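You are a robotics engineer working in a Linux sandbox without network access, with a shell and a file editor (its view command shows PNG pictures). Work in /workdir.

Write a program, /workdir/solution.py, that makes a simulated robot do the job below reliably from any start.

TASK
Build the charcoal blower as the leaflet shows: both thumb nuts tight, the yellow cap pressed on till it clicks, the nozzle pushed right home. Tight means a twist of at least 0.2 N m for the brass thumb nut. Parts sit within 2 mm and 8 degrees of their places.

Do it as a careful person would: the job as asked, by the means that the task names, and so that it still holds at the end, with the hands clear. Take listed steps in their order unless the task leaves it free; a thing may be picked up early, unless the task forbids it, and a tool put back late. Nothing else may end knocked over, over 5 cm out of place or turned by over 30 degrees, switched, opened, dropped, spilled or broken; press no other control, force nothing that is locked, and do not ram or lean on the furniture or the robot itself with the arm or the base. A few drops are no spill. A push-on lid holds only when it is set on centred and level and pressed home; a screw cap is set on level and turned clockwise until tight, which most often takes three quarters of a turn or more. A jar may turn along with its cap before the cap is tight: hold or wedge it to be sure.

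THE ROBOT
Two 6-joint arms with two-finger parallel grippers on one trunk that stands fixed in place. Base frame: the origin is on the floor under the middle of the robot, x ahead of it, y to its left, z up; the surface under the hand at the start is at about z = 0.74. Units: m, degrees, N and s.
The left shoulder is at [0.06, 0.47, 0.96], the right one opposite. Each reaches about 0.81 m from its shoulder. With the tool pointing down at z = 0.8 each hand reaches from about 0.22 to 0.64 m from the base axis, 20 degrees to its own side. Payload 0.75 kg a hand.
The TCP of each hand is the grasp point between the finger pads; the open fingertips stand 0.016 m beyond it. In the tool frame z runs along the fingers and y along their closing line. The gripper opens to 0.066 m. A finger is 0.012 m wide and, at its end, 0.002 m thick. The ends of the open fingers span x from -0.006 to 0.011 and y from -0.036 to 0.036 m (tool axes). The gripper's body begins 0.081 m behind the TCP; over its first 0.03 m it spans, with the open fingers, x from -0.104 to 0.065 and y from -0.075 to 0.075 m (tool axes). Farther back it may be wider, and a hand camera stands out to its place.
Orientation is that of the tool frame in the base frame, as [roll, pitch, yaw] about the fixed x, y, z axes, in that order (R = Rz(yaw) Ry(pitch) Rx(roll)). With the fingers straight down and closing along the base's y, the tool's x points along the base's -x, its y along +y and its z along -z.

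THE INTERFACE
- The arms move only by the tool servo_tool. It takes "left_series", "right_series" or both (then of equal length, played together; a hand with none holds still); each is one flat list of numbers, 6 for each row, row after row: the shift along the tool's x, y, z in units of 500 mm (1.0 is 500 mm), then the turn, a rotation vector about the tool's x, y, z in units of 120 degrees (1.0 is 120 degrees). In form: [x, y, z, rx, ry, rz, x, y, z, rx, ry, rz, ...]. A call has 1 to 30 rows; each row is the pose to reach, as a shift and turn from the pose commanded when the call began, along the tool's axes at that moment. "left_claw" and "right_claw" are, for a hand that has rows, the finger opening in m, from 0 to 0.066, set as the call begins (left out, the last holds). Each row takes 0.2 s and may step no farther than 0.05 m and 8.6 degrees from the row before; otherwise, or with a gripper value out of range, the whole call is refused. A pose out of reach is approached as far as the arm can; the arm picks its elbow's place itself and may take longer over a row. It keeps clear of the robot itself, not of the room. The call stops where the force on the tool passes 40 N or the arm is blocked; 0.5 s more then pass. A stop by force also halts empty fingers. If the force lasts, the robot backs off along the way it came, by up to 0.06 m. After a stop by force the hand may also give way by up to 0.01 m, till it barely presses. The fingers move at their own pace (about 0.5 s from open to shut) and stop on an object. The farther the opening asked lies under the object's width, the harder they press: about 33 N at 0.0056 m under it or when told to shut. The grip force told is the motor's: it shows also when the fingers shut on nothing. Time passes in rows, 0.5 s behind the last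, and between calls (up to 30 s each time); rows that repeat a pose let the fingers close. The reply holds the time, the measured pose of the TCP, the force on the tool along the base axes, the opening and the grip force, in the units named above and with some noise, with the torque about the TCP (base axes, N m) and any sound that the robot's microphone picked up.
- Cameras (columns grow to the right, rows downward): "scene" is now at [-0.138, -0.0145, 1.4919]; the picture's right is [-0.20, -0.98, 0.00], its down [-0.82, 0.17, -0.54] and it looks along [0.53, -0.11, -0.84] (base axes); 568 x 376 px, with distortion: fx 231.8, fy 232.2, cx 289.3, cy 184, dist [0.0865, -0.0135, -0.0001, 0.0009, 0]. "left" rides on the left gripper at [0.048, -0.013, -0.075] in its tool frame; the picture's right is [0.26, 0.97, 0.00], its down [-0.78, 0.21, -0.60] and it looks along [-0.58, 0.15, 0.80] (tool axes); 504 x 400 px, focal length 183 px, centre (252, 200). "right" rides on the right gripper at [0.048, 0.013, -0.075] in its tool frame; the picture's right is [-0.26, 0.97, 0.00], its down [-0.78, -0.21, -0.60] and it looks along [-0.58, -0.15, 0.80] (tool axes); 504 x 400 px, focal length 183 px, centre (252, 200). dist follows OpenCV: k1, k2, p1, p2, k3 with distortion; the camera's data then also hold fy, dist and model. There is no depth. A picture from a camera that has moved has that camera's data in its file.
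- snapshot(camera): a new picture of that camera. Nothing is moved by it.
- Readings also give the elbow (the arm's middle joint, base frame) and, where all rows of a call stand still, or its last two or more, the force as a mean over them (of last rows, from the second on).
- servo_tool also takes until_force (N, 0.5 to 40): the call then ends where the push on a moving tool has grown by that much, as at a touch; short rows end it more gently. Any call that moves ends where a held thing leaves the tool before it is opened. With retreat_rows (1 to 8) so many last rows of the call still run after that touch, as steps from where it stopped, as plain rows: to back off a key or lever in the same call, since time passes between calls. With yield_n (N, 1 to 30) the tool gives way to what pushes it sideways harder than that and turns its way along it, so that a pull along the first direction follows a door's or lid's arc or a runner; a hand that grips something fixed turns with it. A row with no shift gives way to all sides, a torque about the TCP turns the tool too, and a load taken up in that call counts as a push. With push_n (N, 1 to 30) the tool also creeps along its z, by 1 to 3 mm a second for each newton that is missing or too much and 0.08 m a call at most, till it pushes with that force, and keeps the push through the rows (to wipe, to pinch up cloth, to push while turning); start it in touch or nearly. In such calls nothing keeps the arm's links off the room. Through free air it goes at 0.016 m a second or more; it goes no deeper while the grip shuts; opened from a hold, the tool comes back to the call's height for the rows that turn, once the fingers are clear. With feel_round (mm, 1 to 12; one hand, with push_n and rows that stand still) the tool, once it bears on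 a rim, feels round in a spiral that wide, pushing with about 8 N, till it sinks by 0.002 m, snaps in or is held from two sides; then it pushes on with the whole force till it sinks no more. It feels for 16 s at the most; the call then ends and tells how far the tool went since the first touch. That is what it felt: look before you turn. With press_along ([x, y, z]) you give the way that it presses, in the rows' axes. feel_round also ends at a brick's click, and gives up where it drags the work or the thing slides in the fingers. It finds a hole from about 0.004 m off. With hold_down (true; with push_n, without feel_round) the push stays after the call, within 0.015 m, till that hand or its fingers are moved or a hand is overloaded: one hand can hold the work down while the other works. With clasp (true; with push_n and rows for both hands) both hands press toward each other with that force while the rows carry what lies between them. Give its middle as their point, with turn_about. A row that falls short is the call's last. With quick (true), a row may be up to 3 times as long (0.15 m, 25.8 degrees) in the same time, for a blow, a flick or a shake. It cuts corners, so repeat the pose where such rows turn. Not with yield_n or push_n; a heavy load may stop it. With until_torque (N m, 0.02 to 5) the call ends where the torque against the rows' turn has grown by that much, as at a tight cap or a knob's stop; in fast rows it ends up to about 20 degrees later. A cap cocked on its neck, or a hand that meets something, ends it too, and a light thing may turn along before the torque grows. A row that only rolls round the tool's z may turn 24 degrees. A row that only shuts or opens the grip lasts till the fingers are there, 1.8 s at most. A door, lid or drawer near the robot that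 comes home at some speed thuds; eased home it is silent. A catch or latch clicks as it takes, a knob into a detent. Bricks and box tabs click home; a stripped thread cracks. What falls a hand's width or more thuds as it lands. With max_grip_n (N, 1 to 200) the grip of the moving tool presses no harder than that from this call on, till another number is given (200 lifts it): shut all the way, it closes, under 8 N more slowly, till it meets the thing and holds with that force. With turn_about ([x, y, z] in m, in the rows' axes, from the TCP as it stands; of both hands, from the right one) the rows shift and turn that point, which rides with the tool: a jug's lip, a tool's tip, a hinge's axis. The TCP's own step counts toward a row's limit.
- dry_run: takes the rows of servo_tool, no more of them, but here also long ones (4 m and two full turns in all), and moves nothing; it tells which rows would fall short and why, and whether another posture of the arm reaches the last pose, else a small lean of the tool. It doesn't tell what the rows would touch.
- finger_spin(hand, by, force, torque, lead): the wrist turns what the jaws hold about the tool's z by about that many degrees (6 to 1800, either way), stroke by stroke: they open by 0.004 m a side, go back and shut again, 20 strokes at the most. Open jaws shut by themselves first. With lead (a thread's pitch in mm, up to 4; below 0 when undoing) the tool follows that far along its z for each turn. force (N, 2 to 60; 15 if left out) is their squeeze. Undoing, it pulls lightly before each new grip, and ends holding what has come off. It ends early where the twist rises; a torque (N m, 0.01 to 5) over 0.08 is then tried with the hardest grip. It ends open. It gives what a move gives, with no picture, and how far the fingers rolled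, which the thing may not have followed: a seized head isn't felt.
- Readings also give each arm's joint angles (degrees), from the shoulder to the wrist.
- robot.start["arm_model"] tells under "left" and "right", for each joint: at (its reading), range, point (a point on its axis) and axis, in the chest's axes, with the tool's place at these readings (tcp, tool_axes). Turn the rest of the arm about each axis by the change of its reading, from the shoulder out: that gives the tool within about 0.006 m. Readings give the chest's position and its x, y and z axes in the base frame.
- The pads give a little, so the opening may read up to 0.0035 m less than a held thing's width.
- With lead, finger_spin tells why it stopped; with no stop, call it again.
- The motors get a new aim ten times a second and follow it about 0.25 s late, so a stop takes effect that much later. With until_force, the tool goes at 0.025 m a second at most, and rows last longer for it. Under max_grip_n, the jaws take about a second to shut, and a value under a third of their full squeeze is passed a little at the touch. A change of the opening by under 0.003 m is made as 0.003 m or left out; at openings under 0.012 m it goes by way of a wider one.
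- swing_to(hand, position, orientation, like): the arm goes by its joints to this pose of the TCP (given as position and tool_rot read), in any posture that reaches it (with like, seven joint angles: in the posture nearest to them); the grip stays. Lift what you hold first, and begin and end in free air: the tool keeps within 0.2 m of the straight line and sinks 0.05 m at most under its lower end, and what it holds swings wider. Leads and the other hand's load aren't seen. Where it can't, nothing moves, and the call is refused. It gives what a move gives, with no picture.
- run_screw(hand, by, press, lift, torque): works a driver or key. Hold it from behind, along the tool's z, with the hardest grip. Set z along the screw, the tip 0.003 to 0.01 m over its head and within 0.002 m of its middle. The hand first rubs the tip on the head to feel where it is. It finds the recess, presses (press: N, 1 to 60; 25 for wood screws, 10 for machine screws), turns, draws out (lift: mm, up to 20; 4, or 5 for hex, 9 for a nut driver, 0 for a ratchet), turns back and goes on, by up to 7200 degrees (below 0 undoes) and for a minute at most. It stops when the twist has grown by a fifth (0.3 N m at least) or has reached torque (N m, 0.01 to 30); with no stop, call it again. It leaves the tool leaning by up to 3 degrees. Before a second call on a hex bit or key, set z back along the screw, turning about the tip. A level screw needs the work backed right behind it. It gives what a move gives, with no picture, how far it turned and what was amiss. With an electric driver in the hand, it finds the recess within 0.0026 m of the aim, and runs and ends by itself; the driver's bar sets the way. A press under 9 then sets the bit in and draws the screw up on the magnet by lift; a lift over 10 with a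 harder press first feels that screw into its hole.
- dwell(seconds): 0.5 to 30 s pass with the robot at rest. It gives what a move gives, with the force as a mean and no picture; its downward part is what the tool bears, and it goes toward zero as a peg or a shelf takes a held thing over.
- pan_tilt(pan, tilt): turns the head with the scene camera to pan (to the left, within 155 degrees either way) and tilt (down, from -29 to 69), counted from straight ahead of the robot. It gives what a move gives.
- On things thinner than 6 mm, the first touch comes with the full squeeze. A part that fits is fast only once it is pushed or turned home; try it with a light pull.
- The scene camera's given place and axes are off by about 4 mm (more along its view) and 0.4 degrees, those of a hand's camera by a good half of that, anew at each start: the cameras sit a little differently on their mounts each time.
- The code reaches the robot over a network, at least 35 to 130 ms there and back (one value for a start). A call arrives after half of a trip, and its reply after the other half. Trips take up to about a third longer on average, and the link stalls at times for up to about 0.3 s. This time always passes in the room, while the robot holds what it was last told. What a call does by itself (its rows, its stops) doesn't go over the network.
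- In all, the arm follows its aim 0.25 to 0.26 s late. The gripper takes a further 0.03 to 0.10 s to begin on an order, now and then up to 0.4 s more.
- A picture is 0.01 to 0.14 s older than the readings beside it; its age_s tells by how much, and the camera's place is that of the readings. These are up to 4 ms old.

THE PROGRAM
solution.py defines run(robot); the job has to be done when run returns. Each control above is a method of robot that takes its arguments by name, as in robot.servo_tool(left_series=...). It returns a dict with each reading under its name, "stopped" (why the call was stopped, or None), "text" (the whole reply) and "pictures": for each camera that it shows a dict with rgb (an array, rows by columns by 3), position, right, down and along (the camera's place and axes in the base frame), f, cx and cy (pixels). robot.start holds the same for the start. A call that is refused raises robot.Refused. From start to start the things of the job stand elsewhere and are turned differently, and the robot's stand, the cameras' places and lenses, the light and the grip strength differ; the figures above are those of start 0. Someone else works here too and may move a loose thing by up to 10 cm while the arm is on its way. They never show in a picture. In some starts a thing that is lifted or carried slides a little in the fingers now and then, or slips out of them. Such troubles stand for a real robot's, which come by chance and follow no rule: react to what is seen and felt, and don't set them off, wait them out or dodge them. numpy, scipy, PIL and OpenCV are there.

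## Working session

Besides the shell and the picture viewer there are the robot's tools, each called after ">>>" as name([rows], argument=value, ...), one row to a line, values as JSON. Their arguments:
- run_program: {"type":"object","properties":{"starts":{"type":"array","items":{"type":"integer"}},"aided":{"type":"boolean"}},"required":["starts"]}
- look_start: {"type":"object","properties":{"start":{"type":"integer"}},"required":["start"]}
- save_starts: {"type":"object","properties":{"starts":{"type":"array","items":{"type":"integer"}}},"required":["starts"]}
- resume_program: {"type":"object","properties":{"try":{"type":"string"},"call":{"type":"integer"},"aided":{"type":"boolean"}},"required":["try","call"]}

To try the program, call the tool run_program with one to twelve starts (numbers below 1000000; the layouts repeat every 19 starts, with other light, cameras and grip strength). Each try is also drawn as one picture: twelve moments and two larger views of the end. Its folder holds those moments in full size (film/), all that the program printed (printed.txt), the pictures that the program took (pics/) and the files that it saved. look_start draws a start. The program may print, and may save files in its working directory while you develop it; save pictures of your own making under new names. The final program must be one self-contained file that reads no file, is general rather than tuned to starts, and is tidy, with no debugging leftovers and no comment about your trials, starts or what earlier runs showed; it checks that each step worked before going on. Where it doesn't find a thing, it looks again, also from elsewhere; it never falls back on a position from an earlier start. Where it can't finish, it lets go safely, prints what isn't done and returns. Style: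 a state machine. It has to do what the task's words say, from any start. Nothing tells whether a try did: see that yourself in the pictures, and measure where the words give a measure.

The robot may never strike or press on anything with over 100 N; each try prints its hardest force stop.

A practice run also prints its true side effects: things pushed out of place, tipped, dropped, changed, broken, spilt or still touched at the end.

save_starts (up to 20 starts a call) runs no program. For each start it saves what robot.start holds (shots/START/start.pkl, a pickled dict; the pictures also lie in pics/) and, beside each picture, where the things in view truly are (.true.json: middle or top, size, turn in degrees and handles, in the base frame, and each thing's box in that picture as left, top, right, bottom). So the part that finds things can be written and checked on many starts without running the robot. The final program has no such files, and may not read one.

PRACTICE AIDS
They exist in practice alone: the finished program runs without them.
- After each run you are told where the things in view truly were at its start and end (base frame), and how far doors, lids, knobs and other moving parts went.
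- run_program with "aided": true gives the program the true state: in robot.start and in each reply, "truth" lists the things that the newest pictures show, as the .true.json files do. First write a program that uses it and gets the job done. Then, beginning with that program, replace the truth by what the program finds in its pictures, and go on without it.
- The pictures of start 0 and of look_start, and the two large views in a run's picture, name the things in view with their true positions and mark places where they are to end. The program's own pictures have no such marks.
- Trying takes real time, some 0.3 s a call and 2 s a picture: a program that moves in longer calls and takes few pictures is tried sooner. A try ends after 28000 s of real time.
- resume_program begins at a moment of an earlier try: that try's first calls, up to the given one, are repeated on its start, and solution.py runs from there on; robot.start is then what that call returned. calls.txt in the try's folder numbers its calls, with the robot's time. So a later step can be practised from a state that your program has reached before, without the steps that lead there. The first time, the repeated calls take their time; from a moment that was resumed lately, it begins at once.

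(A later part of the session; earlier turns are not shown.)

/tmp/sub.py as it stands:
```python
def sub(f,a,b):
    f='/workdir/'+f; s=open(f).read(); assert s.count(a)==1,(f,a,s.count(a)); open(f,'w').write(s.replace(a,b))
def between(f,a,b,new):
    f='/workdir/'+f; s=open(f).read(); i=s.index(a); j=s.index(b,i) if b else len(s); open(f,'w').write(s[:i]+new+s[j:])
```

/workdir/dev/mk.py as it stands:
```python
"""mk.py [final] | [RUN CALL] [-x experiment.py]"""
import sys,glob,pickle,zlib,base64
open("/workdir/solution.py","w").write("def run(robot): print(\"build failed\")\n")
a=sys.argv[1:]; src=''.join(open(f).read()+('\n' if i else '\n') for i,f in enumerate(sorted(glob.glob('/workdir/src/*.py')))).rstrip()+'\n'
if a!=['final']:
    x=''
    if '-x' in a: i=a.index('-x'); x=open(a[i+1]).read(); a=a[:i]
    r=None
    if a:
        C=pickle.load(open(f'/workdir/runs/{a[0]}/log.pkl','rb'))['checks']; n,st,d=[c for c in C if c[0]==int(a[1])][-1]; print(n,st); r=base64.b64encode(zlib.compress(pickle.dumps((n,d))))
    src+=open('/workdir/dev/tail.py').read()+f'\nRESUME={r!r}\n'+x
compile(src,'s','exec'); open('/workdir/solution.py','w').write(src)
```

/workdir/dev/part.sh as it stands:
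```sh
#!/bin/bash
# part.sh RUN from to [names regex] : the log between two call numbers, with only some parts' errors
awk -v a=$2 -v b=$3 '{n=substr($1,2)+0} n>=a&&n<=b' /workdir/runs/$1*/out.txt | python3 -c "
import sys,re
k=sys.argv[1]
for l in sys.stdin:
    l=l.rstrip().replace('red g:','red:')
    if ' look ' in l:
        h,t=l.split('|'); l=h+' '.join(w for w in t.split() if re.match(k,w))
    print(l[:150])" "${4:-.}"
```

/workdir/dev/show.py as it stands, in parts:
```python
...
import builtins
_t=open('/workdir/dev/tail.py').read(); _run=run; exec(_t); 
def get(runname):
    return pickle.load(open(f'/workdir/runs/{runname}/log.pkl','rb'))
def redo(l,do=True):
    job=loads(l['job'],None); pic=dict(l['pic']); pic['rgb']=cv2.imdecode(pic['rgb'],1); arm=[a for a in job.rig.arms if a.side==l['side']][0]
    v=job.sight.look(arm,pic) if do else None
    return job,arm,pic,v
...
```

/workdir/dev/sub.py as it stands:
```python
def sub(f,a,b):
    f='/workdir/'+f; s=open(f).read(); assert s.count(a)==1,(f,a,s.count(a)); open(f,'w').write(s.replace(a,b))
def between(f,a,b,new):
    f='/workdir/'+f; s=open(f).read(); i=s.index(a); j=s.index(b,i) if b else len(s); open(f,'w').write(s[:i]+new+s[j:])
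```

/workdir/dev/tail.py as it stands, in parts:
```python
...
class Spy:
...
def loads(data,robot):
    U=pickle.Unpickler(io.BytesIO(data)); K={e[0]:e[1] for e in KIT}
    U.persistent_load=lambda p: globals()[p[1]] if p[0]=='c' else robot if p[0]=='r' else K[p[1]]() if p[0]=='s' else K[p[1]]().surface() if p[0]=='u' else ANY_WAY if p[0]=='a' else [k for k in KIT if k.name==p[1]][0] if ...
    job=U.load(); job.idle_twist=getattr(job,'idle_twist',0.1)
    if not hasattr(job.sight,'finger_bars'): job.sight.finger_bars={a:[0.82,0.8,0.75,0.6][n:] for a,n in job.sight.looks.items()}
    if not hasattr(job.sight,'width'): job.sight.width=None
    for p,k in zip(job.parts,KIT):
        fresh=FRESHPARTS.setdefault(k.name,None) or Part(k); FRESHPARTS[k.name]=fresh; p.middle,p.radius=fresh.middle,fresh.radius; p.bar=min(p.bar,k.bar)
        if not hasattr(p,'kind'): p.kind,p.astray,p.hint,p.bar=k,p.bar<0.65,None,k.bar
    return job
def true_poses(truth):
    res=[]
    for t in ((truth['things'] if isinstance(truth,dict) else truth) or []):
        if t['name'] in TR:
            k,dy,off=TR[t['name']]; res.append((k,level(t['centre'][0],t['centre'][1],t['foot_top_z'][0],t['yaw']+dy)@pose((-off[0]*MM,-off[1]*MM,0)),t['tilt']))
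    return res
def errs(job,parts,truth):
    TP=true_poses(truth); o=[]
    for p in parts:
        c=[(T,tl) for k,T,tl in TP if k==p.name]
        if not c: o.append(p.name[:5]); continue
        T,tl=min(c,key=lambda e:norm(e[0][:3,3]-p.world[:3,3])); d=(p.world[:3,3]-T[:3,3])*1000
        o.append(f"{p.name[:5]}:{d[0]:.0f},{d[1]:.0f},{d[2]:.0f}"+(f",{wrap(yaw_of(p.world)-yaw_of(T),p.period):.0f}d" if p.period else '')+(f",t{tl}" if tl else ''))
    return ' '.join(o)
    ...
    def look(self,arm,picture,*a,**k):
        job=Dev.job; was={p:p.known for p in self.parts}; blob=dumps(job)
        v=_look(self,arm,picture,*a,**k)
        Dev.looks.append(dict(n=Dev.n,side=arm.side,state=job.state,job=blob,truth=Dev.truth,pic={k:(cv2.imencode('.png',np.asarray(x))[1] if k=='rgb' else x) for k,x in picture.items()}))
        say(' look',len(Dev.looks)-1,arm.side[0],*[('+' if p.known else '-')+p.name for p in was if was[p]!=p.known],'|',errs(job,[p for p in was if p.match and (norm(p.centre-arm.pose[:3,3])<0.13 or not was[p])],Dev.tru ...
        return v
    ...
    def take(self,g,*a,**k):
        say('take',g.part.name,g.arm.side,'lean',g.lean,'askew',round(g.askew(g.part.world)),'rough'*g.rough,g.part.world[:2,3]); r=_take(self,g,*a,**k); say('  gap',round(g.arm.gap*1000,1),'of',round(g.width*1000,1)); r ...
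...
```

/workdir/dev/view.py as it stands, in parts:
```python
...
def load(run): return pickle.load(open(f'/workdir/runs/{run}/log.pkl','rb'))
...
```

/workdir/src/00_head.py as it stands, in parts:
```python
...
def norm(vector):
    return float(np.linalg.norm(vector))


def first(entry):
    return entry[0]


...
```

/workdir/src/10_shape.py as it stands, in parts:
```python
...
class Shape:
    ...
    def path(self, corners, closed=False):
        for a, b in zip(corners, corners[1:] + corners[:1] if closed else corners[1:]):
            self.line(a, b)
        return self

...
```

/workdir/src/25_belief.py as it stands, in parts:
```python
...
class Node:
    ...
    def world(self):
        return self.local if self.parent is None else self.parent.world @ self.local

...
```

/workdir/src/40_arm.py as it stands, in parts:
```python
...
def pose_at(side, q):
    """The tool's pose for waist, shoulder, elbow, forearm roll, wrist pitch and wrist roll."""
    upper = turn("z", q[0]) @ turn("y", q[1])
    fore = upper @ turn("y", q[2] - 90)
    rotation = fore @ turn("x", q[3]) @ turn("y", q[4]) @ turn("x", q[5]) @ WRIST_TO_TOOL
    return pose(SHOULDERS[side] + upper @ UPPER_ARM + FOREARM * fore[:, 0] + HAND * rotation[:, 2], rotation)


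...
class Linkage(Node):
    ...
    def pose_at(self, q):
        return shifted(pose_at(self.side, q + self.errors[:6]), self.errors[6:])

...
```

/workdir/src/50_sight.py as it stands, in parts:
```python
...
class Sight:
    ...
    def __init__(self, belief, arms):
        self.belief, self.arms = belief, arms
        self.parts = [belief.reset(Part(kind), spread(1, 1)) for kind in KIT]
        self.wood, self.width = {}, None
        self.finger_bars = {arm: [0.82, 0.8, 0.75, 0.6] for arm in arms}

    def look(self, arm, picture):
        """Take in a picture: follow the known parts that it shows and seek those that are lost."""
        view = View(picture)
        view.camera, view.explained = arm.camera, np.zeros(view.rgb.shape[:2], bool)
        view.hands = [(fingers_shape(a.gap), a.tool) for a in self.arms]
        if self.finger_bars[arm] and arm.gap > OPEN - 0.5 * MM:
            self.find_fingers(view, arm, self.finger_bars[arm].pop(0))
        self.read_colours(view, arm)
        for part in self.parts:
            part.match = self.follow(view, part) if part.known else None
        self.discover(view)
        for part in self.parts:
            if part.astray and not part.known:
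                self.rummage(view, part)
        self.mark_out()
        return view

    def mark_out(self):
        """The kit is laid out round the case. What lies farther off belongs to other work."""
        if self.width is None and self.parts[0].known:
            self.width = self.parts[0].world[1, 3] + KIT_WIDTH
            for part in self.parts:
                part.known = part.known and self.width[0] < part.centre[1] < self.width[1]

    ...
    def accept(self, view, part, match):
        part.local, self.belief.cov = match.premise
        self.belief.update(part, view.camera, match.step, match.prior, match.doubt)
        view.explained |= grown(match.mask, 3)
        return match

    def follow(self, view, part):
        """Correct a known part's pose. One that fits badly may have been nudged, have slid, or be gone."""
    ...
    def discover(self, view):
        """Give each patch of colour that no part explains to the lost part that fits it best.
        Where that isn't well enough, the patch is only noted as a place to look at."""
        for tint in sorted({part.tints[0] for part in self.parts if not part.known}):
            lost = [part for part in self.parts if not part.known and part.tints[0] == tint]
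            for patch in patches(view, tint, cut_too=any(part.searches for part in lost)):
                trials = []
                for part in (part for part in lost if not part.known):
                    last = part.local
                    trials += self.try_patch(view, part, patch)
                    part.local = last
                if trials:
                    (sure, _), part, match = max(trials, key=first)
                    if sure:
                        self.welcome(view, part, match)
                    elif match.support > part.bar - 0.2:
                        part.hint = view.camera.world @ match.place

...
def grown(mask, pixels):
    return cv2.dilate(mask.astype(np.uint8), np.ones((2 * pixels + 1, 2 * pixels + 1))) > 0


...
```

```bash
cd /workdir; bash dev/part.sh 050_start177 0 183 'case|fan|cap|bush|plate' | grep -v "== \(take_stock\|fetch\|recover\)" | cut -c1-170 | head -75
```

```text
[0] == begin t=0
[0]  look 0 l +fan +nut +nut fan:9,10,-0,-2d
[0]  look 1 r +nozzle +crank +red gear -nut 
[2] == search t=14
[4]  look 2 l +case +nut case:12,5,-0,-1d
[6]  look 3 l 
[10]  look 4 r +cream gear -nut +bush bush:-20,9,-0
[12]  look 5 r +cap cap:-31,7,-0
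[14]  look 6 r -fan 
[16]  look 7 r 
[18]  look 8 r +fan fan:-66,4,-0,4d
[20]  look 9 r 
[22]  look 10 r 
[26]  look 11 l +plate plate:12,1,-0,-3d
[28]  look 12 l +nut -bush 
[30]  look 13 l 
[32]  look 14 l 
[34]  look 15 l 
[36]  look 16 l 
[38]  look 17 l 
[38] == search t=93
[42]  look 18 r +bush bush:-31,19,-0
[42] == clear_way t=100
[42] take crank right lean 0 askew -40  [ 0.3  -0.17]
[44]  look 19 r 
[52]  look 20 r 
[57]   gap 30.4 of 31.8
[60]  look 21 r 
[65]  look 22 r 
[65] == clear_way t=129
[65] take nut left lean 0 askew -6  [0.35 0.08]
[69]  look 23 l 
[73]  look 24 l 
[77]   gap 23.7 of 25.4
[79] servo_tool stopped in row 6 (left hand): the held thing left the tool; the commanded pose is now the measured one
[79] >> Setback in clear_way: the nut has slipped in the fingers.
[82]  look 25 l +nut 
[82] == clear_way t=155
[82] take cap right lean 0 askew 8  [ 0.46 -0.14]
[86]  look 26 r -plate cap:-32,4,0
[86] >> Setback in clear_way: the cap lies elsewhere.
[89]  look 27 r cap:-32,5,0
[89] == search t=170
[93]  look 28 l +plate plate:9,3,-0,-2d
[93] == clear_way t=178
[93] take cap right lean 0 askew -27  [ 0.43 -0.14]
[97]  look 29 r cap:-32,5,0
[100]  look 30 r cap:-32,5,0
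[103]   gap 20.8 of 22.2
[106]  look 31 r cap:-28,2,0
[111]  look 32 r cap:-30,2,-0
[111] == draw_case t=206
[111] take case right lean 22 askew 44  [ 0.54 -0.01]
[113]  look 33 r -fan -nut case:-41,14,0,4d
[118]  look 34 r case:-41,14,0,4d
[121]   gap 5.1 of 5.0
[130]  look 35 r case:-42,-4,0,4d
[130] == search t=238
[134]  look 36 l +fan fan:5,10,-0,-2d
[136]  look 37 l +nut 
[136] take bush right lean 12 askew 3  [ 0.6  -0.19]
[140]  look 38 r bush:-27,15,-0
[144]  look 39 r bush:-27,15,-0
[148]   gap 14.7 of 16.0
[151]  look 40 r bush:-21,10,-1,t1
[156]  look 41 r bush:-23,10,-0
[156] take bush right lean 0 askew 0  [ 0.51 -0.28]
[158]  look 42 r bush:-23,10,-0
[162]  look 43 r bush:-23,10,-0
[165]   gap 14.7 of 16.0
[166] == line_up t=299
[168]  look 44 r case:-42,-4,0,4d bush:-40,-4,0,t1
[170]  look 45 r case:-42,-4,0,4d bush:-40,-3,-0,t1
[180]  look 46 r case:-42,-4,0,4d bush:-40,-3,-0,t1
[181]  look 47 r case:-42,-4,0,4d bush:-40,-4,-0,t1
```

```bash
cd /workdir/dev; python3 - <<'E'
from show import *
L=get('050_start177')['looks']
for i in (0,1,2,3,4,5,6,8,11,12,18,26,33,36,44,62,70,90,120,160):
    job,arm,pic,v=redo(L[i])
    print(i,arm.side[0],*[(a.linkage.errors*np.r_[np.ones(6),np.ones(3)*1000]).round(1) for a in job.rig.arms],[ (p.name[:4],round(p.match.support,2),round(p.match.surprise,1)) for p in job.parts if p.match] if i<7 else '')
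    if i<2: print(errs(job,[p for p in job.parts if p.known],L[i]['truth']))
E
python3 - <<'E'
import sys; sys.path.insert(0,'/workdir/dev')
import os; os.chdir('/workdir/dev')
from show import *
for d in sorted(glob.glob('/workdir/runs/050*')+glob.glob('/workdir/runs/044*')):
    job=loads(pickle.load(open(d+'/log.pkl','rb'))['checks'][-1][2],None)
    print(d[-3:],*[(a.linkage.errors*np.r_[np.ones(6),np.ones(3)*1000]).round(1) for a in job.rig.arms])
E
```

```text
0 l [ 0.3 -0.1 -0.  -0.6 -1.2 -0.1 -0.1  1.1 -0.2] [0. 0. 0. 0. 0. 0. 0. 0. 0.] [('fan', 0.73, 1.1), ('nut', 0.82, 0.4), ('nut', 0.78, 0.2)]
fan:9,10,-0,-2d nut:4,11,0 nut:5,9,-0
1 r [ 0.6 -0.  -0.1 -0.4 -1.6 -0.3  1.   0.5 -0.2] [ 2.5  0.1  0.4 -2.7  2.5 -4.2 -6.2  0.8 -0.6] [('nozz', 0.65, 2.2), ('cran', 0.81, 0.9), ('red ', 0.8, 1.3), ('nut', 0.82, 2.5)]
fan:14,10,-0,-1d nozzl:-43,24,-0,5d crank:-44,0,0,4d red g:-36,-5,0,5d nut:10,11,0
2 l [ 0.8 -0.  -0.1 -0.8 -2.5 -0.9 -0.1  2.7 -0.6] [ 2.3  0.1  0.4 -2.8  2.5 -4.1 -6.1  0.6 -0.7] [('case', 0.83, 0.5), ('fan', 0.77, 1.4), ('nut', 0.83, 0.7), ('nut', 0.84, 0.2)]
3 l [-0.2 -0.1  0.2 -0.8 -2.7 -1.4  0.7  5.5 -0.2] [ 2.5 -0.2  0.3 -3.7  2.4 -6.  -6.3 -0.4 -0.3] [('case', 0.79, 0.7), ('fan', 0.76, 1.1), ('nozz', 0.62, 4.4), ('nut', 0.84, 0.7)]
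4 r [-0.3 -0.2  0.4 -0.8 -2.8 -1.2  1.2  8.5  0. ] [ 2.8 -0.5  0.4 -2.9  1.9 -5.4 -5.5 -5.1 -2.1] [('case', 0.86, 5.4), ('nozz', 0.83, 3.2), ('crea', 0.85, 0.3), ('bush', 0.84, 0.3)]
5 r [-0.3 -0.2  0.5 -0.8 -2.8 -1.   1.9  9.6  0. ] [ 3.3 -0.2  0.1 -3.1  1.9 -4.5 -5.4 -6.7 -1.7] [('case', 0.39, 2.2), ('crea', 0.4, 0.3), ('cap', 0.85, 0.3), ('bush', 0.74, 0.9)]
6 r [-0.5 -0.3  0.6 -0.8 -2.8 -0.9  3.3  9.6  0. ] [ 4.  -0.7  0.9 -3.3  1.5 -3.6 -3.8 -8.3 -1.1] [('case', 0.78, 3.2), ('nozz', 0.7, 1.5), ('cran', 0.86, 2.6), ('crea', 0.76, 0.5), ('nut', 0.8, 2.4), ('cap', 0.84, 1.0), ('bush', 0.75, 0.8)]
8 r [-0.6 -0.3  0.7 -0.7 -2.8 -0.6  5.8 10.9  0. ] [  5.1  -0.4   1.   -3.8   0.5  -2.5  -5.3 -13.1   0.7] 
11 l [-0.8 -0.5  1.1 -0.6 -2.9 -0.5  7.6 11.2 -0. ] [  5.1  -0.1   0.5  -4.    0.4  -2.2  -6.9 -14.6  -0.4] 
12 l [-1.  -0.3  0.9 -0.7 -2.9 -1.   8.1 13.3  0.5] [  5.3  -0.1   0.5  -4.    0.4  -2.2  -6.6 -16.   -0.4] 
18 r [-1.4  0.2 -0.1 -0.7 -2.8 -1.6  7.6 17.6  1.1] [  5.5   0.    0.4  -4.1   0.4  -2.1  -6.  -17.9   0. ] 
26 r [-1.5  0.3 -0.  -0.7 -2.9 -1.7  5.3 20.6  1.9] [  5.2   0.1   0.2  -4.3   0.5  -1.8  -5.9 -16.5  -0.7] 
33 r [-1.4  0.3  0.  -0.7 -3.  -1.7  5.1 20.1  1.9] [  5.2   0.1   0.2  -4.5   0.6  -1.5  -5.5 -16.1  -0.8] 
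36 l [-1.5  0.3 -0.  -0.8 -2.9 -1.6  5.3 20.2  2. ] [  5.2   0.1   0.2  -4.5   0.6  -1.5  -5.5 -16.   -1.2] 
44 r [-1.5  0.4 -0.  -0.8 -2.9 -1.7  5.5 20.2  2.2] [  5.2   0.1   0.1  -4.6   0.7  -1.4  -5.8 -16.4  -1.7] 
62 l [-1.4  0.4  0.1 -0.8 -3.1 -1.8  3.2 19.7  2.9] [  5.2   0.1   0.1  -4.6   0.7  -1.4  -5.8 -16.8  -1.4] 
70 l [-1.5  0.4  0.  -0.9 -3.  -1.8  2.8 20.8  2.6] [  5.2   0.1   0.1  -4.6   0.7  -1.4  -5.8 -17.1  -1.5] 
90 l [-1.5  0.3 -0.1 -0.9 -2.9 -1.8  2.4 21.6  2. ] [  5.2   0.1   0.1  -4.6   0.7  -1.4  -5.7 -17.1  -1.5] 
120 l [-1.6  0.3 -0.1 -0.9 -2.9 -1.9  2.2 22.3  1.8] [  5.2   0.1   0.1  -4.5   0.7  -1.5  -5.6 -17.3  -1.5] 
160 r [-1.6  0.3 -0.1 -0.9 -2.9 -2.   2.1 21.9  1.7] [  5.1   0.2   0.   -4.7   0.8  -1.2  -5.2 -16.2  -0.9] 
137 [ 0.1  0.2 -0.2 -0.6  0.   0.1 -1.8  3.   0.7] [ 0.5  0.3  0.1 -1.7  0.2  1.5  0.1  0.9  1.5]
138 [-0.3 -0.   0.9  0.4 -0.4 -1.6  4.6  0.  -0.2] [-0.3  0.4 -1.   1.6  0.1  1.3 -2.5 -5.8 -0.2]
139 [-0.6  0.4 -0.5 -0.9 -2.6 -1.9 -3.1  5.2  0.7] [ 0.7  0.4 -0.3 -4.9  0.9 -0.7 -2.2  6.  -0.9]
140 [ 0.3  0.1 -0.3 -1.6 -2.7  1.  -2.8  3.8 -0.5] [-0.2 -0.1 -0.5 -0.   0.4 -0.   2.8  1.2 -1.8]
141 [ 2.   0.1 -0.9 -6.7  1.4 -1.7 11.3  4.5  0.6] [ 0.1  0.2 -0.2 -1.3 -0.6  5.4  5.3 -0.4 -0.7]
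142 [-0.   0.2  0.1  2.2 -0.1  5.8 -4.2  0.3  0.6] [-0.7 -0.2  0.3  4.6 -0.4 -3.8  7.  -3.9  0.9]
143 [ 1.   0.2  0.2 -1.3 -3.7  2.  -5.3  6.5  0.6] [-0.9  0.3 -1.1  4.5 -2.2  1.3  0.9  0.6 -0.3]
144 [-0.9  0.2 -0.2  0.4 -2.2  1.   0.9  1.8  1. ] [-1.2 -0.1  0.2  1.2  1.5 -1.8  2.1 -1.3  1.4]
145 [-0.2 -0.  -0.1 -0.8 -1.  -4.1  6.3 -0.8 -0.1] [-0.5  0.3 -0.7  0.4 -1.  -0.6 -3.7 -3.8 -0.4]
146 [-0.9  0.6 -0.1  2.6  1.9 -0.4 12.2 -8.8  1. ] [ 0.6  0.4 -0.5 -2.4 -0.6  3.6 -0.3 -6.1  1.3]
147 [ 0.1  0.2 -0.1 -0.1 -0.4  2.6 -1.   2.6  1.3] [ 0.4  0.3 -0.5 -0.8  1.2  2.9  3.  -0.8  0.2]
148 [ 0.4 -0.1 -0.2 -1.4  0.3 -1.6 -0.7  0.9  0. ] [-0.   0.1 -0.6 -0.3 -0.1 -1.6 -4.6 -0.3 -1.8]
173 [-1.4  0.3 -0.1  2.8 -0.7 -2.3 -2.3 -1.1  0.3] [-0.4  0.3 -0.3 -0.3  2.8  0.2 -0.7 -1.   0.4]
174 [-1.1  0.5 -0.6  2.9 -1.8 -1.2 -4.3  3.3  0.7] [ 0.4  0.3 -0.6 -1.9 -0.6  1.8 -3.9  4.2  0. ]
175 [ 0.   0.2 -0.3 -0.7  0.   0.1  2.9  0.6  0.9] [ 0.3  0.3  0.1 -1.7  0.2  1.5  2.6 -1.3  2. ]
176 [ 0.1 -0.1  1.   0.2 -0.5 -1.3 -0.7 -0.3  1.4] [ 0.   0.4 -0.9  1.5  0.1  1.3 -2.4 -6.5  1. ]
177 [-1.6  0.3 -0.1 -0.9 -2.9 -2.   2.4 21.9  1.7] [  5.2   0.3  -0.1  -4.7   0.9  -1.1  -5.  -16.7  -1.1]
178 [  1.4   0.   -0.2  -1.5  -2.7   0.9 -12.    2.3  -0.8] [ 0.9  0.1 -0.6  0.1  0.5 -0.2 12.5  0.1 -1.8]
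179 [ 1.9  0.  -1.1 -6.7  1.8 -1.8 10.5  2.5 -1.7] [ 0.1  0.1 -0.1 -1.4 -0.7  5.3  3.  -3.2  0.2]
180 [-0.4  0.2  0.   2.2 -0.1  5.9  1.6  1.2  0.8] [-1.  -0.3  0.5  4.5 -0.7 -3.5  6.8 -3.2  1.3]
181 [ 0.9  0.2  0.1 -1.2 -3.7  1.9 -4.5  7.1  1.2] [-1.   0.3 -1.   4.6 -2.2  1.3  1.3  1.6 -0.4]
182 [-0.4  0.3 -0.3  0.4 -2.1  0.9 -6.   3.7  1. ] [-0.7 -0.   0.   1.3  1.8 -2.1  4.1  1.8  0.4]
183 [ 0.2 -0.  -0.1 -0.8 -1.  -4.   2.1 -2.   0.4] [-0.1  0.2 -0.8  0.3 -0.9 -0.6 -2.6 -4.9 -1.6]
184 [-0.3  0.5 -0.2  2.6  2.  -0.4 -1.5 -5.1  0.3] [ 1.2  0.3 -0.6 -2.4 -0.4  3.6 -4.2 -2.6  0.4]
```

```bash
cd /workdir; PYTHONPATH=/tmp python3 - <<'E'
from sub import *
f='src/50_sight.py'
sub(f,"self.wood, self.width = {}, None\n","self.wood, self.width, self.oriented = {}, None, set()\n")
sub(f,"self.follow(view, part) if part.known else None","self.follow(view, part) if part.known and self.heeds(view, part) else None")
sub(f,"for part in (part for part in lost if not part.known):","for part in (part for part in lost if not part.known and self.heeds(view, part)):")
sub(f,"""    def mark_out(self):""","""    def heeds(self, view, part):
        \"\"\"The small round parts look much alike, so a camera takes its bearings from the case first.\"\"\"
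        return part.period or view.camera in self.oriented

    def mark_out(self):""")
sub(f,"""        view.explained |= grown(match.mask, 3)
""","""        view.explained |= grown(match.mask, 3)
        if part.name == "case":
            self.oriented.add(view.camera)
""")
sub('dev/tail.py',"    if not hasattr(job.sight,'width')","    if not hasattr(job.sight,'oriented'): job.sight.oriented={a.camera for a in job.rig.arms}\n    if not hasattr(job.sight,'width')")
E
cat > dev/t_begin.py <<'E'
"""t_begin.py RUN.. : replay the first search in sequence"""
from show import *
from multiprocessing import Pool
def one(d):
    L=get(d)['looks']; job=loads(L[0]['job'],None); job.sight.oriented=set(); job.sight.finger_bars={a:[0.82,0.8,0.75,0.6] for a in job.rig.arms}; first={}
    for i,l in enumerate(L):
        if l['state'] not in('begin','search') or i>15: break
        old=loads(l['job'],None)
        for a,b in zip(job.rig.arms,old.rig.arms):
            T=pose_at(a.side,b.q); a.take({a.side+'_finger_gap':b.gap,a.side+'_ft_force':[0,0,0],a.side+'_moment':[0,0,0],a.side+'_position':T[:3,3],a.side+'_tool_rot':Rotation.from_matrix(T[:3,:3]).as_euler('xyz',degrees=True)})
        pic=dict(l['pic']); pic['rgb']=cv2.imdecode(pic['rgb'],1); arm=[a for a in job.rig.arms if a.side==l['side']][0]
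        job.sight.look(arm,pic)
        if arm.camera in job.sight.oriented: first.setdefault(arm.side[0],i)
    TP=[t for l in L[:i] for t in true_poses(l['truth'])]
    e=[min(norm(T[:2,3]-p.world[:2,3]) for k,T,_ in TP if k==p.name)*1000 for p in job.parts if p.known]
    return f"{d[-3:]} {first} worst {max(e):.0f} missing {[p.name for p in job.parts if not p.known]} was {[p.name for p in loads(L[i]['job'],None).parts if not p.known]} waist {[round(float(a.linkage.errors[0]),1) for a in job.rig.arms]}"
ds=[d.split('/')[-1] for r in sys.argv[1:] for d in sorted(glob.glob(f'/workdir/runs/{r}*'))]
for s in Pool(2).imap(one,ds): print(s,flush=True)
E
cd dev; time python3 t_begin.py 050 044
```

```text
173 {'r': 2, 'l': 10} worst 8 missing [] was [] waist [-1.2, -0.4]
174 {'r': 5, 'l': 11} worst 4 missing ['plate', 'nut'] was ['plate'] waist [-0.7, 0.4]
175 {'r': 2, 'l': 9} worst 6 missing [] was [] waist [0.1, 0.2]
176 {'l': 3, 'r': 11} worst 3 missing [] was [] waist [0.1, -0.2]
177 {'l': 2, 'r': 4} worst 8 missing [] was ['bush'] waist [-0.5, 0.8]
178 {'r': 3, 'l': 10} worst 15 missing [] was [] waist [1.2, 0.6]
179 {'l': 0, 'r': 2} worst 11 missing ['nozzle'] was ['nozzle'] waist [1.7, -0.1]
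180 {'r': 4, 'l': 10} worst 8 missing [] was [] waist [-0.2, -1.2]
181 {'r': 1, 'l': 3} worst 15 missing [] was [] waist [1.0, -1.0]
182 {'l': 0, 'r': 1} worst 6 missing [] was [] waist [-0.2, -0.6]
183 {'l': 0, 'r': 1} worst 7 missing [] was [] waist [0.2, -0.1]
184 {'l': 0, 'r': 3} worst 8 missing [] was [] waist [-0.4, 1.0]
137 {'l': 2, 'r': 3} worst 6 missing [] was [] waist [-0.1, 0.2]
138 {'l': 0, 'r': 1} worst 5 missing [] was [] waist [-0.3, -0.5]
139 {'r': 3, 'l': 10} worst 8 missing [] was [] waist [-0.6, 0.7]
140 {'r': 3, 'l': 10} worst 7 missing [] was [] waist [0.4, -0.2]
141 {'r': 3, 'l': 10} worst 8 missing [] was ['plate'] waist [1.8, 0.1]
142 {'l': 0, 'r': 3} worst 11 missing [] was [] waist [0.1, -0.5]
143 {'r': 1, 'l': 3} worst 14 missing [] was [] waist [1.0, -0.9]
144 {'l': 2, 'r': 5} worst 6 missing ['nozzle'] was ['nozzle'] waist [-0.4, -1.0]
145 {'l': 2, 'r': 11} worst 5 missing [] was [] waist [-0.0, -0.2]
146 {'r': 5, 'l': 11} worst 4 missing ['nozzle'] was [] waist [-0.4, 0.8]
147 {'l': 2, 'r': 3} worst 5 missing ['plate'] was ['plate', 'fan'] waist [0.1, 0.2]
148 {'r': 2, 'l': 10} worst 5 missing [] was [] waist [0.7, 0.1]
real	5m21.042s
user	10m22.109s
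sys	0m2.140s
```

```bash
cd /workdir/dev; cat nuts.py | head -30; python3 nuts.py 050 | cut -c1-190 | head -40
```

```text
"""nuts.py RUN.. : twists while screwing"""
import sys,glob,pickle,numpy as np,re
for r in sys.argv[1:]:
  for d in sorted(glob.glob(f'/workdir/runs/{r}*')):
    L=pickle.load(open(d+'/log.pkl','rb')); C=L['checks']; calls=L['calls']
    for k,(n,st,_) in enumerate(C):
        if st!='screw': continue
        k+=C[k+1][1]=='tighten'; cs=[c for c in calls if n<c[0]<=C[k+1][0]]
        side=[s for s in('left','right') if s+'_claw' in cs[0][2]][0]; o=[]; prev=None
        for c in cs:
            rep=c[3]; tw=rep[side+'_moment'][2]; q=rep[side+'_joint angles'][-1]
            if 'until_torque' in c[2]: o.append(f"{tw:.2f}"+('*%d'%q if rep['stopped'] else ''))
            elif prev is not None and rep[side+'_gripper_force']>10 and side+'_claw' not in c[2] and c[1]=='servo_tool': o.append('%d'%round(tw*100))
            elif side+'_claw' in c[2] and c[2][side+'_claw']==0: g=rep[side+'_gripper_force']
            prev=q
        z=[t for l in L['looks'] if l['n']>C[k+1][0] and l['truth'] for t in (l['truth']['things'] if isinstance(l['truth'],dict) else l['truth']) if t['name']=='brass thumb nut' and t['foot_top_z'][0]>0.77][:2]
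        print(d[-3:],side[0],'g%.0f'%g,*o,'| z',*['%.1f'%(t['foot_top_z'][0]*1000-740) for t in z])
173 l g33 -0.04 0.05 -0.03 0.05 -0.04 0.11 -0.04 0.10 -0.06 0.12 0.00 0.09 -0.03 0.08 -0.04 0.08 -0.06 -0.24*-77 -0.03 37 30 29 21 14 24 29 40 38 42 34 34 23 17 13 26 45 | z 44.0 44.0
173 r g33 -0.04 0.06 -0.05 0.16 -0.04 0.10 -0.08 0.10 -0.01 0.09 -0.05 0.09 -0.04 0.08 -0.04 0.10 -0.05 0.06 -0.07 -0.26*75 -0.06 28 30 32 31 20 14 14 30 39 42 45 | z 44.0 44.0
174 l g33 -0.05 0.12 -0.02 0.09 -0.06 0.12 -0.07 0.09 -0.01 0.09 -0.06 0.10 -0.08 0.09 -0.05 0.06 -0.08 -0.26*-85 -0.05 27 41 40 46 | z 44.0 44.0
174 r g33 -0.11 0.12 -0.06 0.06 -0.01 0.12 -0.04 0.08 -0.01 0.09 -0.04 0.10 -0.03 0.13 -0.08 0.13 0.00 -0.23*43 -0.08 29 29 30 22 15 21 33 36 37 42 45 41 36 32 31 17 19 29 39 42 | z 44.0 44.
175 l g27 -0.05 0.17 -0.09 0.06 -0.03 0.07 -0.06 0.08 -0.02 0.08 -0.06 0.09 -0.06 0.14 -0.07 0.11 -0.04 0.24 -0.08 23 12 13 27 39 32 31 17 22 23 25 22 46 | z 44.0 44.0
175 r g27 -0.09 0.05 -0.04 0.10 -0.05 0.07 -0.09 0.11 -0.05 0.07 -0.07 0.07 -0.06 0.11 -0.06 0.09 -0.06 -0.22*47 -0.06 21 15 16 31 39 38 37 39 36 33 29 22 21 26 29 29 54 | z 44.0 44.0
176 l g27 -0.01 0.10 -0.02 0.10 -0.02 0.06 -0.07 0.10 0.00 0.08 -0.01 0.09 -0.02 0.04 -0.08 0.08 -0.06 0.18 -0.08 -0.23*100 -0.07 24 18 20 16 12 20 30 34 29 24 21 17 8 16 29 33 39 39 11 25 -
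176 r g28 -0.09 0.12 -0.05 0.12 -0.03 0.11 -0.06 0.12 0.00 0.06 -0.05 0.11 -0.03 0.09 -0.07 0.14 -0.06 -0.20*32 -0.05 12 26 29 25 27 30 34 38 39 30 29 24 16 9 27 40 36 32 29 24 -0.04 29 38 3
177 l g33 -0.02 0.11 -0.06 0.07 -0.08 0.11 0.00 0.06 -0.08 0.06 -0.03 0.13 -0.07 0.08 -0.03 0.07 -0.03 -0.20*-93 -0.06 3 23 28 31 33 38 40 35 36 30 25 32 30 44 | z 44.0 44.0
177 r g33 -0.09 0.12 -0.04 0.11 -0.05 0.08 -0.04 0.13 0.00 0.10 -0.11 0.06 -0.08 0.13 -0.02 0.14 -0.02 -0.28*64 -0.04 11 22 26 31 35 37 35 40 26 41 30 28 20 12 19 29 35 36 35 31 -0.07 21 38 
178 l g25 -0.05 0.05 -0.08 0.04 -0.03 0.11 -0.03 0.08 -0.06 0.05 -0.05 0.06 -0.03 0.04 -0.03 0.03 -0.01 -0.18*-106 -0.03 31 22 16 11 22 36 40 31 31 9 20 25 22 16 17 | z 44.0 44.0
178 r g25 -0.04 0.09 -0.03 0.09 0.01 0.06 -0.01 0.09 -0.04 0.08 -0.02 0.07 -0.01 0.09 0.00 0.06 -0.05 -0.18*71 -0.07 14 28 35 44 39 37 28 18 25 22 25 37 49 | z 44.0 44.0
179 l g33 -0.03 0.08 -0.04 0.08 -0.13 0.11 -0.11 0.07 -0.08 0.05 -0.02 0.06 -0.04 0.08 -0.10 0.10 -0.09 -0.39*-98 -0.09 24 14 17 31 43 44 | z 44.0 44.0
179 r g33 -0.02 0.09 -0.03 0.09 0.00 0.08 -0.04 0.13 -0.04 0.07 -0.01 0.05 -0.05 0.08 -0.04 0.06 -0.04 -0.21*65 -0.08 19 11 30 33 36 31 41 46 | z 44.0 44.0
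180 l g24 -0.07 0.09 -0.07 0.10 -0.08 0.06 -0.04 0.08 -0.09 0.11 -0.04 0.10 -0.04 0.13 -0.09 0.07 -0.06 0.15 -0.03 -0.18*95 -0.04 26 29 18 9 21 20 20 24 39 45 11 23 | z 44.0 44.0
180 r g24 -0.02 0.06 -0.06 0.14 -0.11 0.11 -0.07 0.08 -0.04 0.12 -0.06 0.10 -0.04 0.07 -0.06 0.10 -0.04 0.07 -0.06 -0.22*96 -0.04 16 6 20 27 38 31 19 20 16 10 16 24 29 21 23 20 12 6 15 27 -0
181 l g22 -0.06 0.05 -0.06 0.06 -0.07 0.05 -0.09 0.08 -0.05 0.11 -0.02 0.09 -0.02 0.06 -0.03 0.05 -0.04 -0.12*-92 -0.05 18 27 31 30 27 19 18 20 20 20 24 36 20 18 -0.02 13 8 6 18 27 31 24 29 
181 r g23 -0.03 0.11 -0.04 0.05 -0.01 0.08 -0.06 0.09 0.01 0.13 -0.04 0.11 -0.01 0.07 -0.01 0.09 -0.02 -0.18*63 0.00 7 20 30 29 29 24 26 14 15 21 17 32 44 50 | z 44.0 44.0
182 l g27 -0.07 0.05 -0.07 0.09 -0.07 0.07 -0.02 0.08 -0.03 0.09 -0.06 0.11 -0.03 0.09 -0.06 0.05 -0.02 -0.22*-92 -0.05 14 24 31 32 37 40 34 33 16 20 23 27 35 52 | z 44.0 44.0
182 r g27 -0.04 0.10 -0.07 0.09 -0.06 0.11 -0.02 0.11 -0.07 0.10 -0.07 0.09 -0.05 0.09 -0.02 0.05 -0.04 -0.17*44 -0.04 21 15 19 31 33 40 38 42 38 33 27 31 28 31 11 44 50 | z 44.0 44.0
183 l g33 -0.08 0.09 -0.02 0.13 -0.03 0.09 -0.05 0.04 -0.05 0.09 -0.12 0.08 -0.08 0.13 -0.03 0.10 -0.07 0.22 -0.05 21 25 28 33 36 37 37 34 29 24 20 13 29 38 38 32 28 25 19 12 -0.05 35 32 30 
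183 r g33 -0.05 0.07 -0.09 0.06 -0.09 0.11 -0.05 0.06 -0.07 0.10 -0.10 0.10 -0.07 0.12 -0.07 0.07 -0.09 -0.28*49 -0.08 35 39 37 35 30 19 6 26 30 37 40 29 39 50 | z 44.0 44.0
184 l g33 -0.05 0.10 -0.05 0.10 -0.05 0.07 -0.04 0.12 0.00 0.07 -0.07 0.09 -0.05 0.14 -0.01 0.13 -0.08 -0.25*-90 -0.06 24 31 32 36 43 39 37 10 23 24 26 19 48 | z 44.0 44.0
184 r g33 -0.07 0.08 -0.11 0.11 -0.06 0.10 -0.06 0.09 -0.01 0.10 -0.07 0.11 -0.03 0.05 -0.10 0.13 -0.04 -0.17*106 -0.08 27 23 20 18 34 35 36 40 37 39 43 39 33 29 23 15 17 35 46 | z 44.0 44.0
```

```bash
cd /workdir; python3 dev/mk.py
```

```text
(no output)
```

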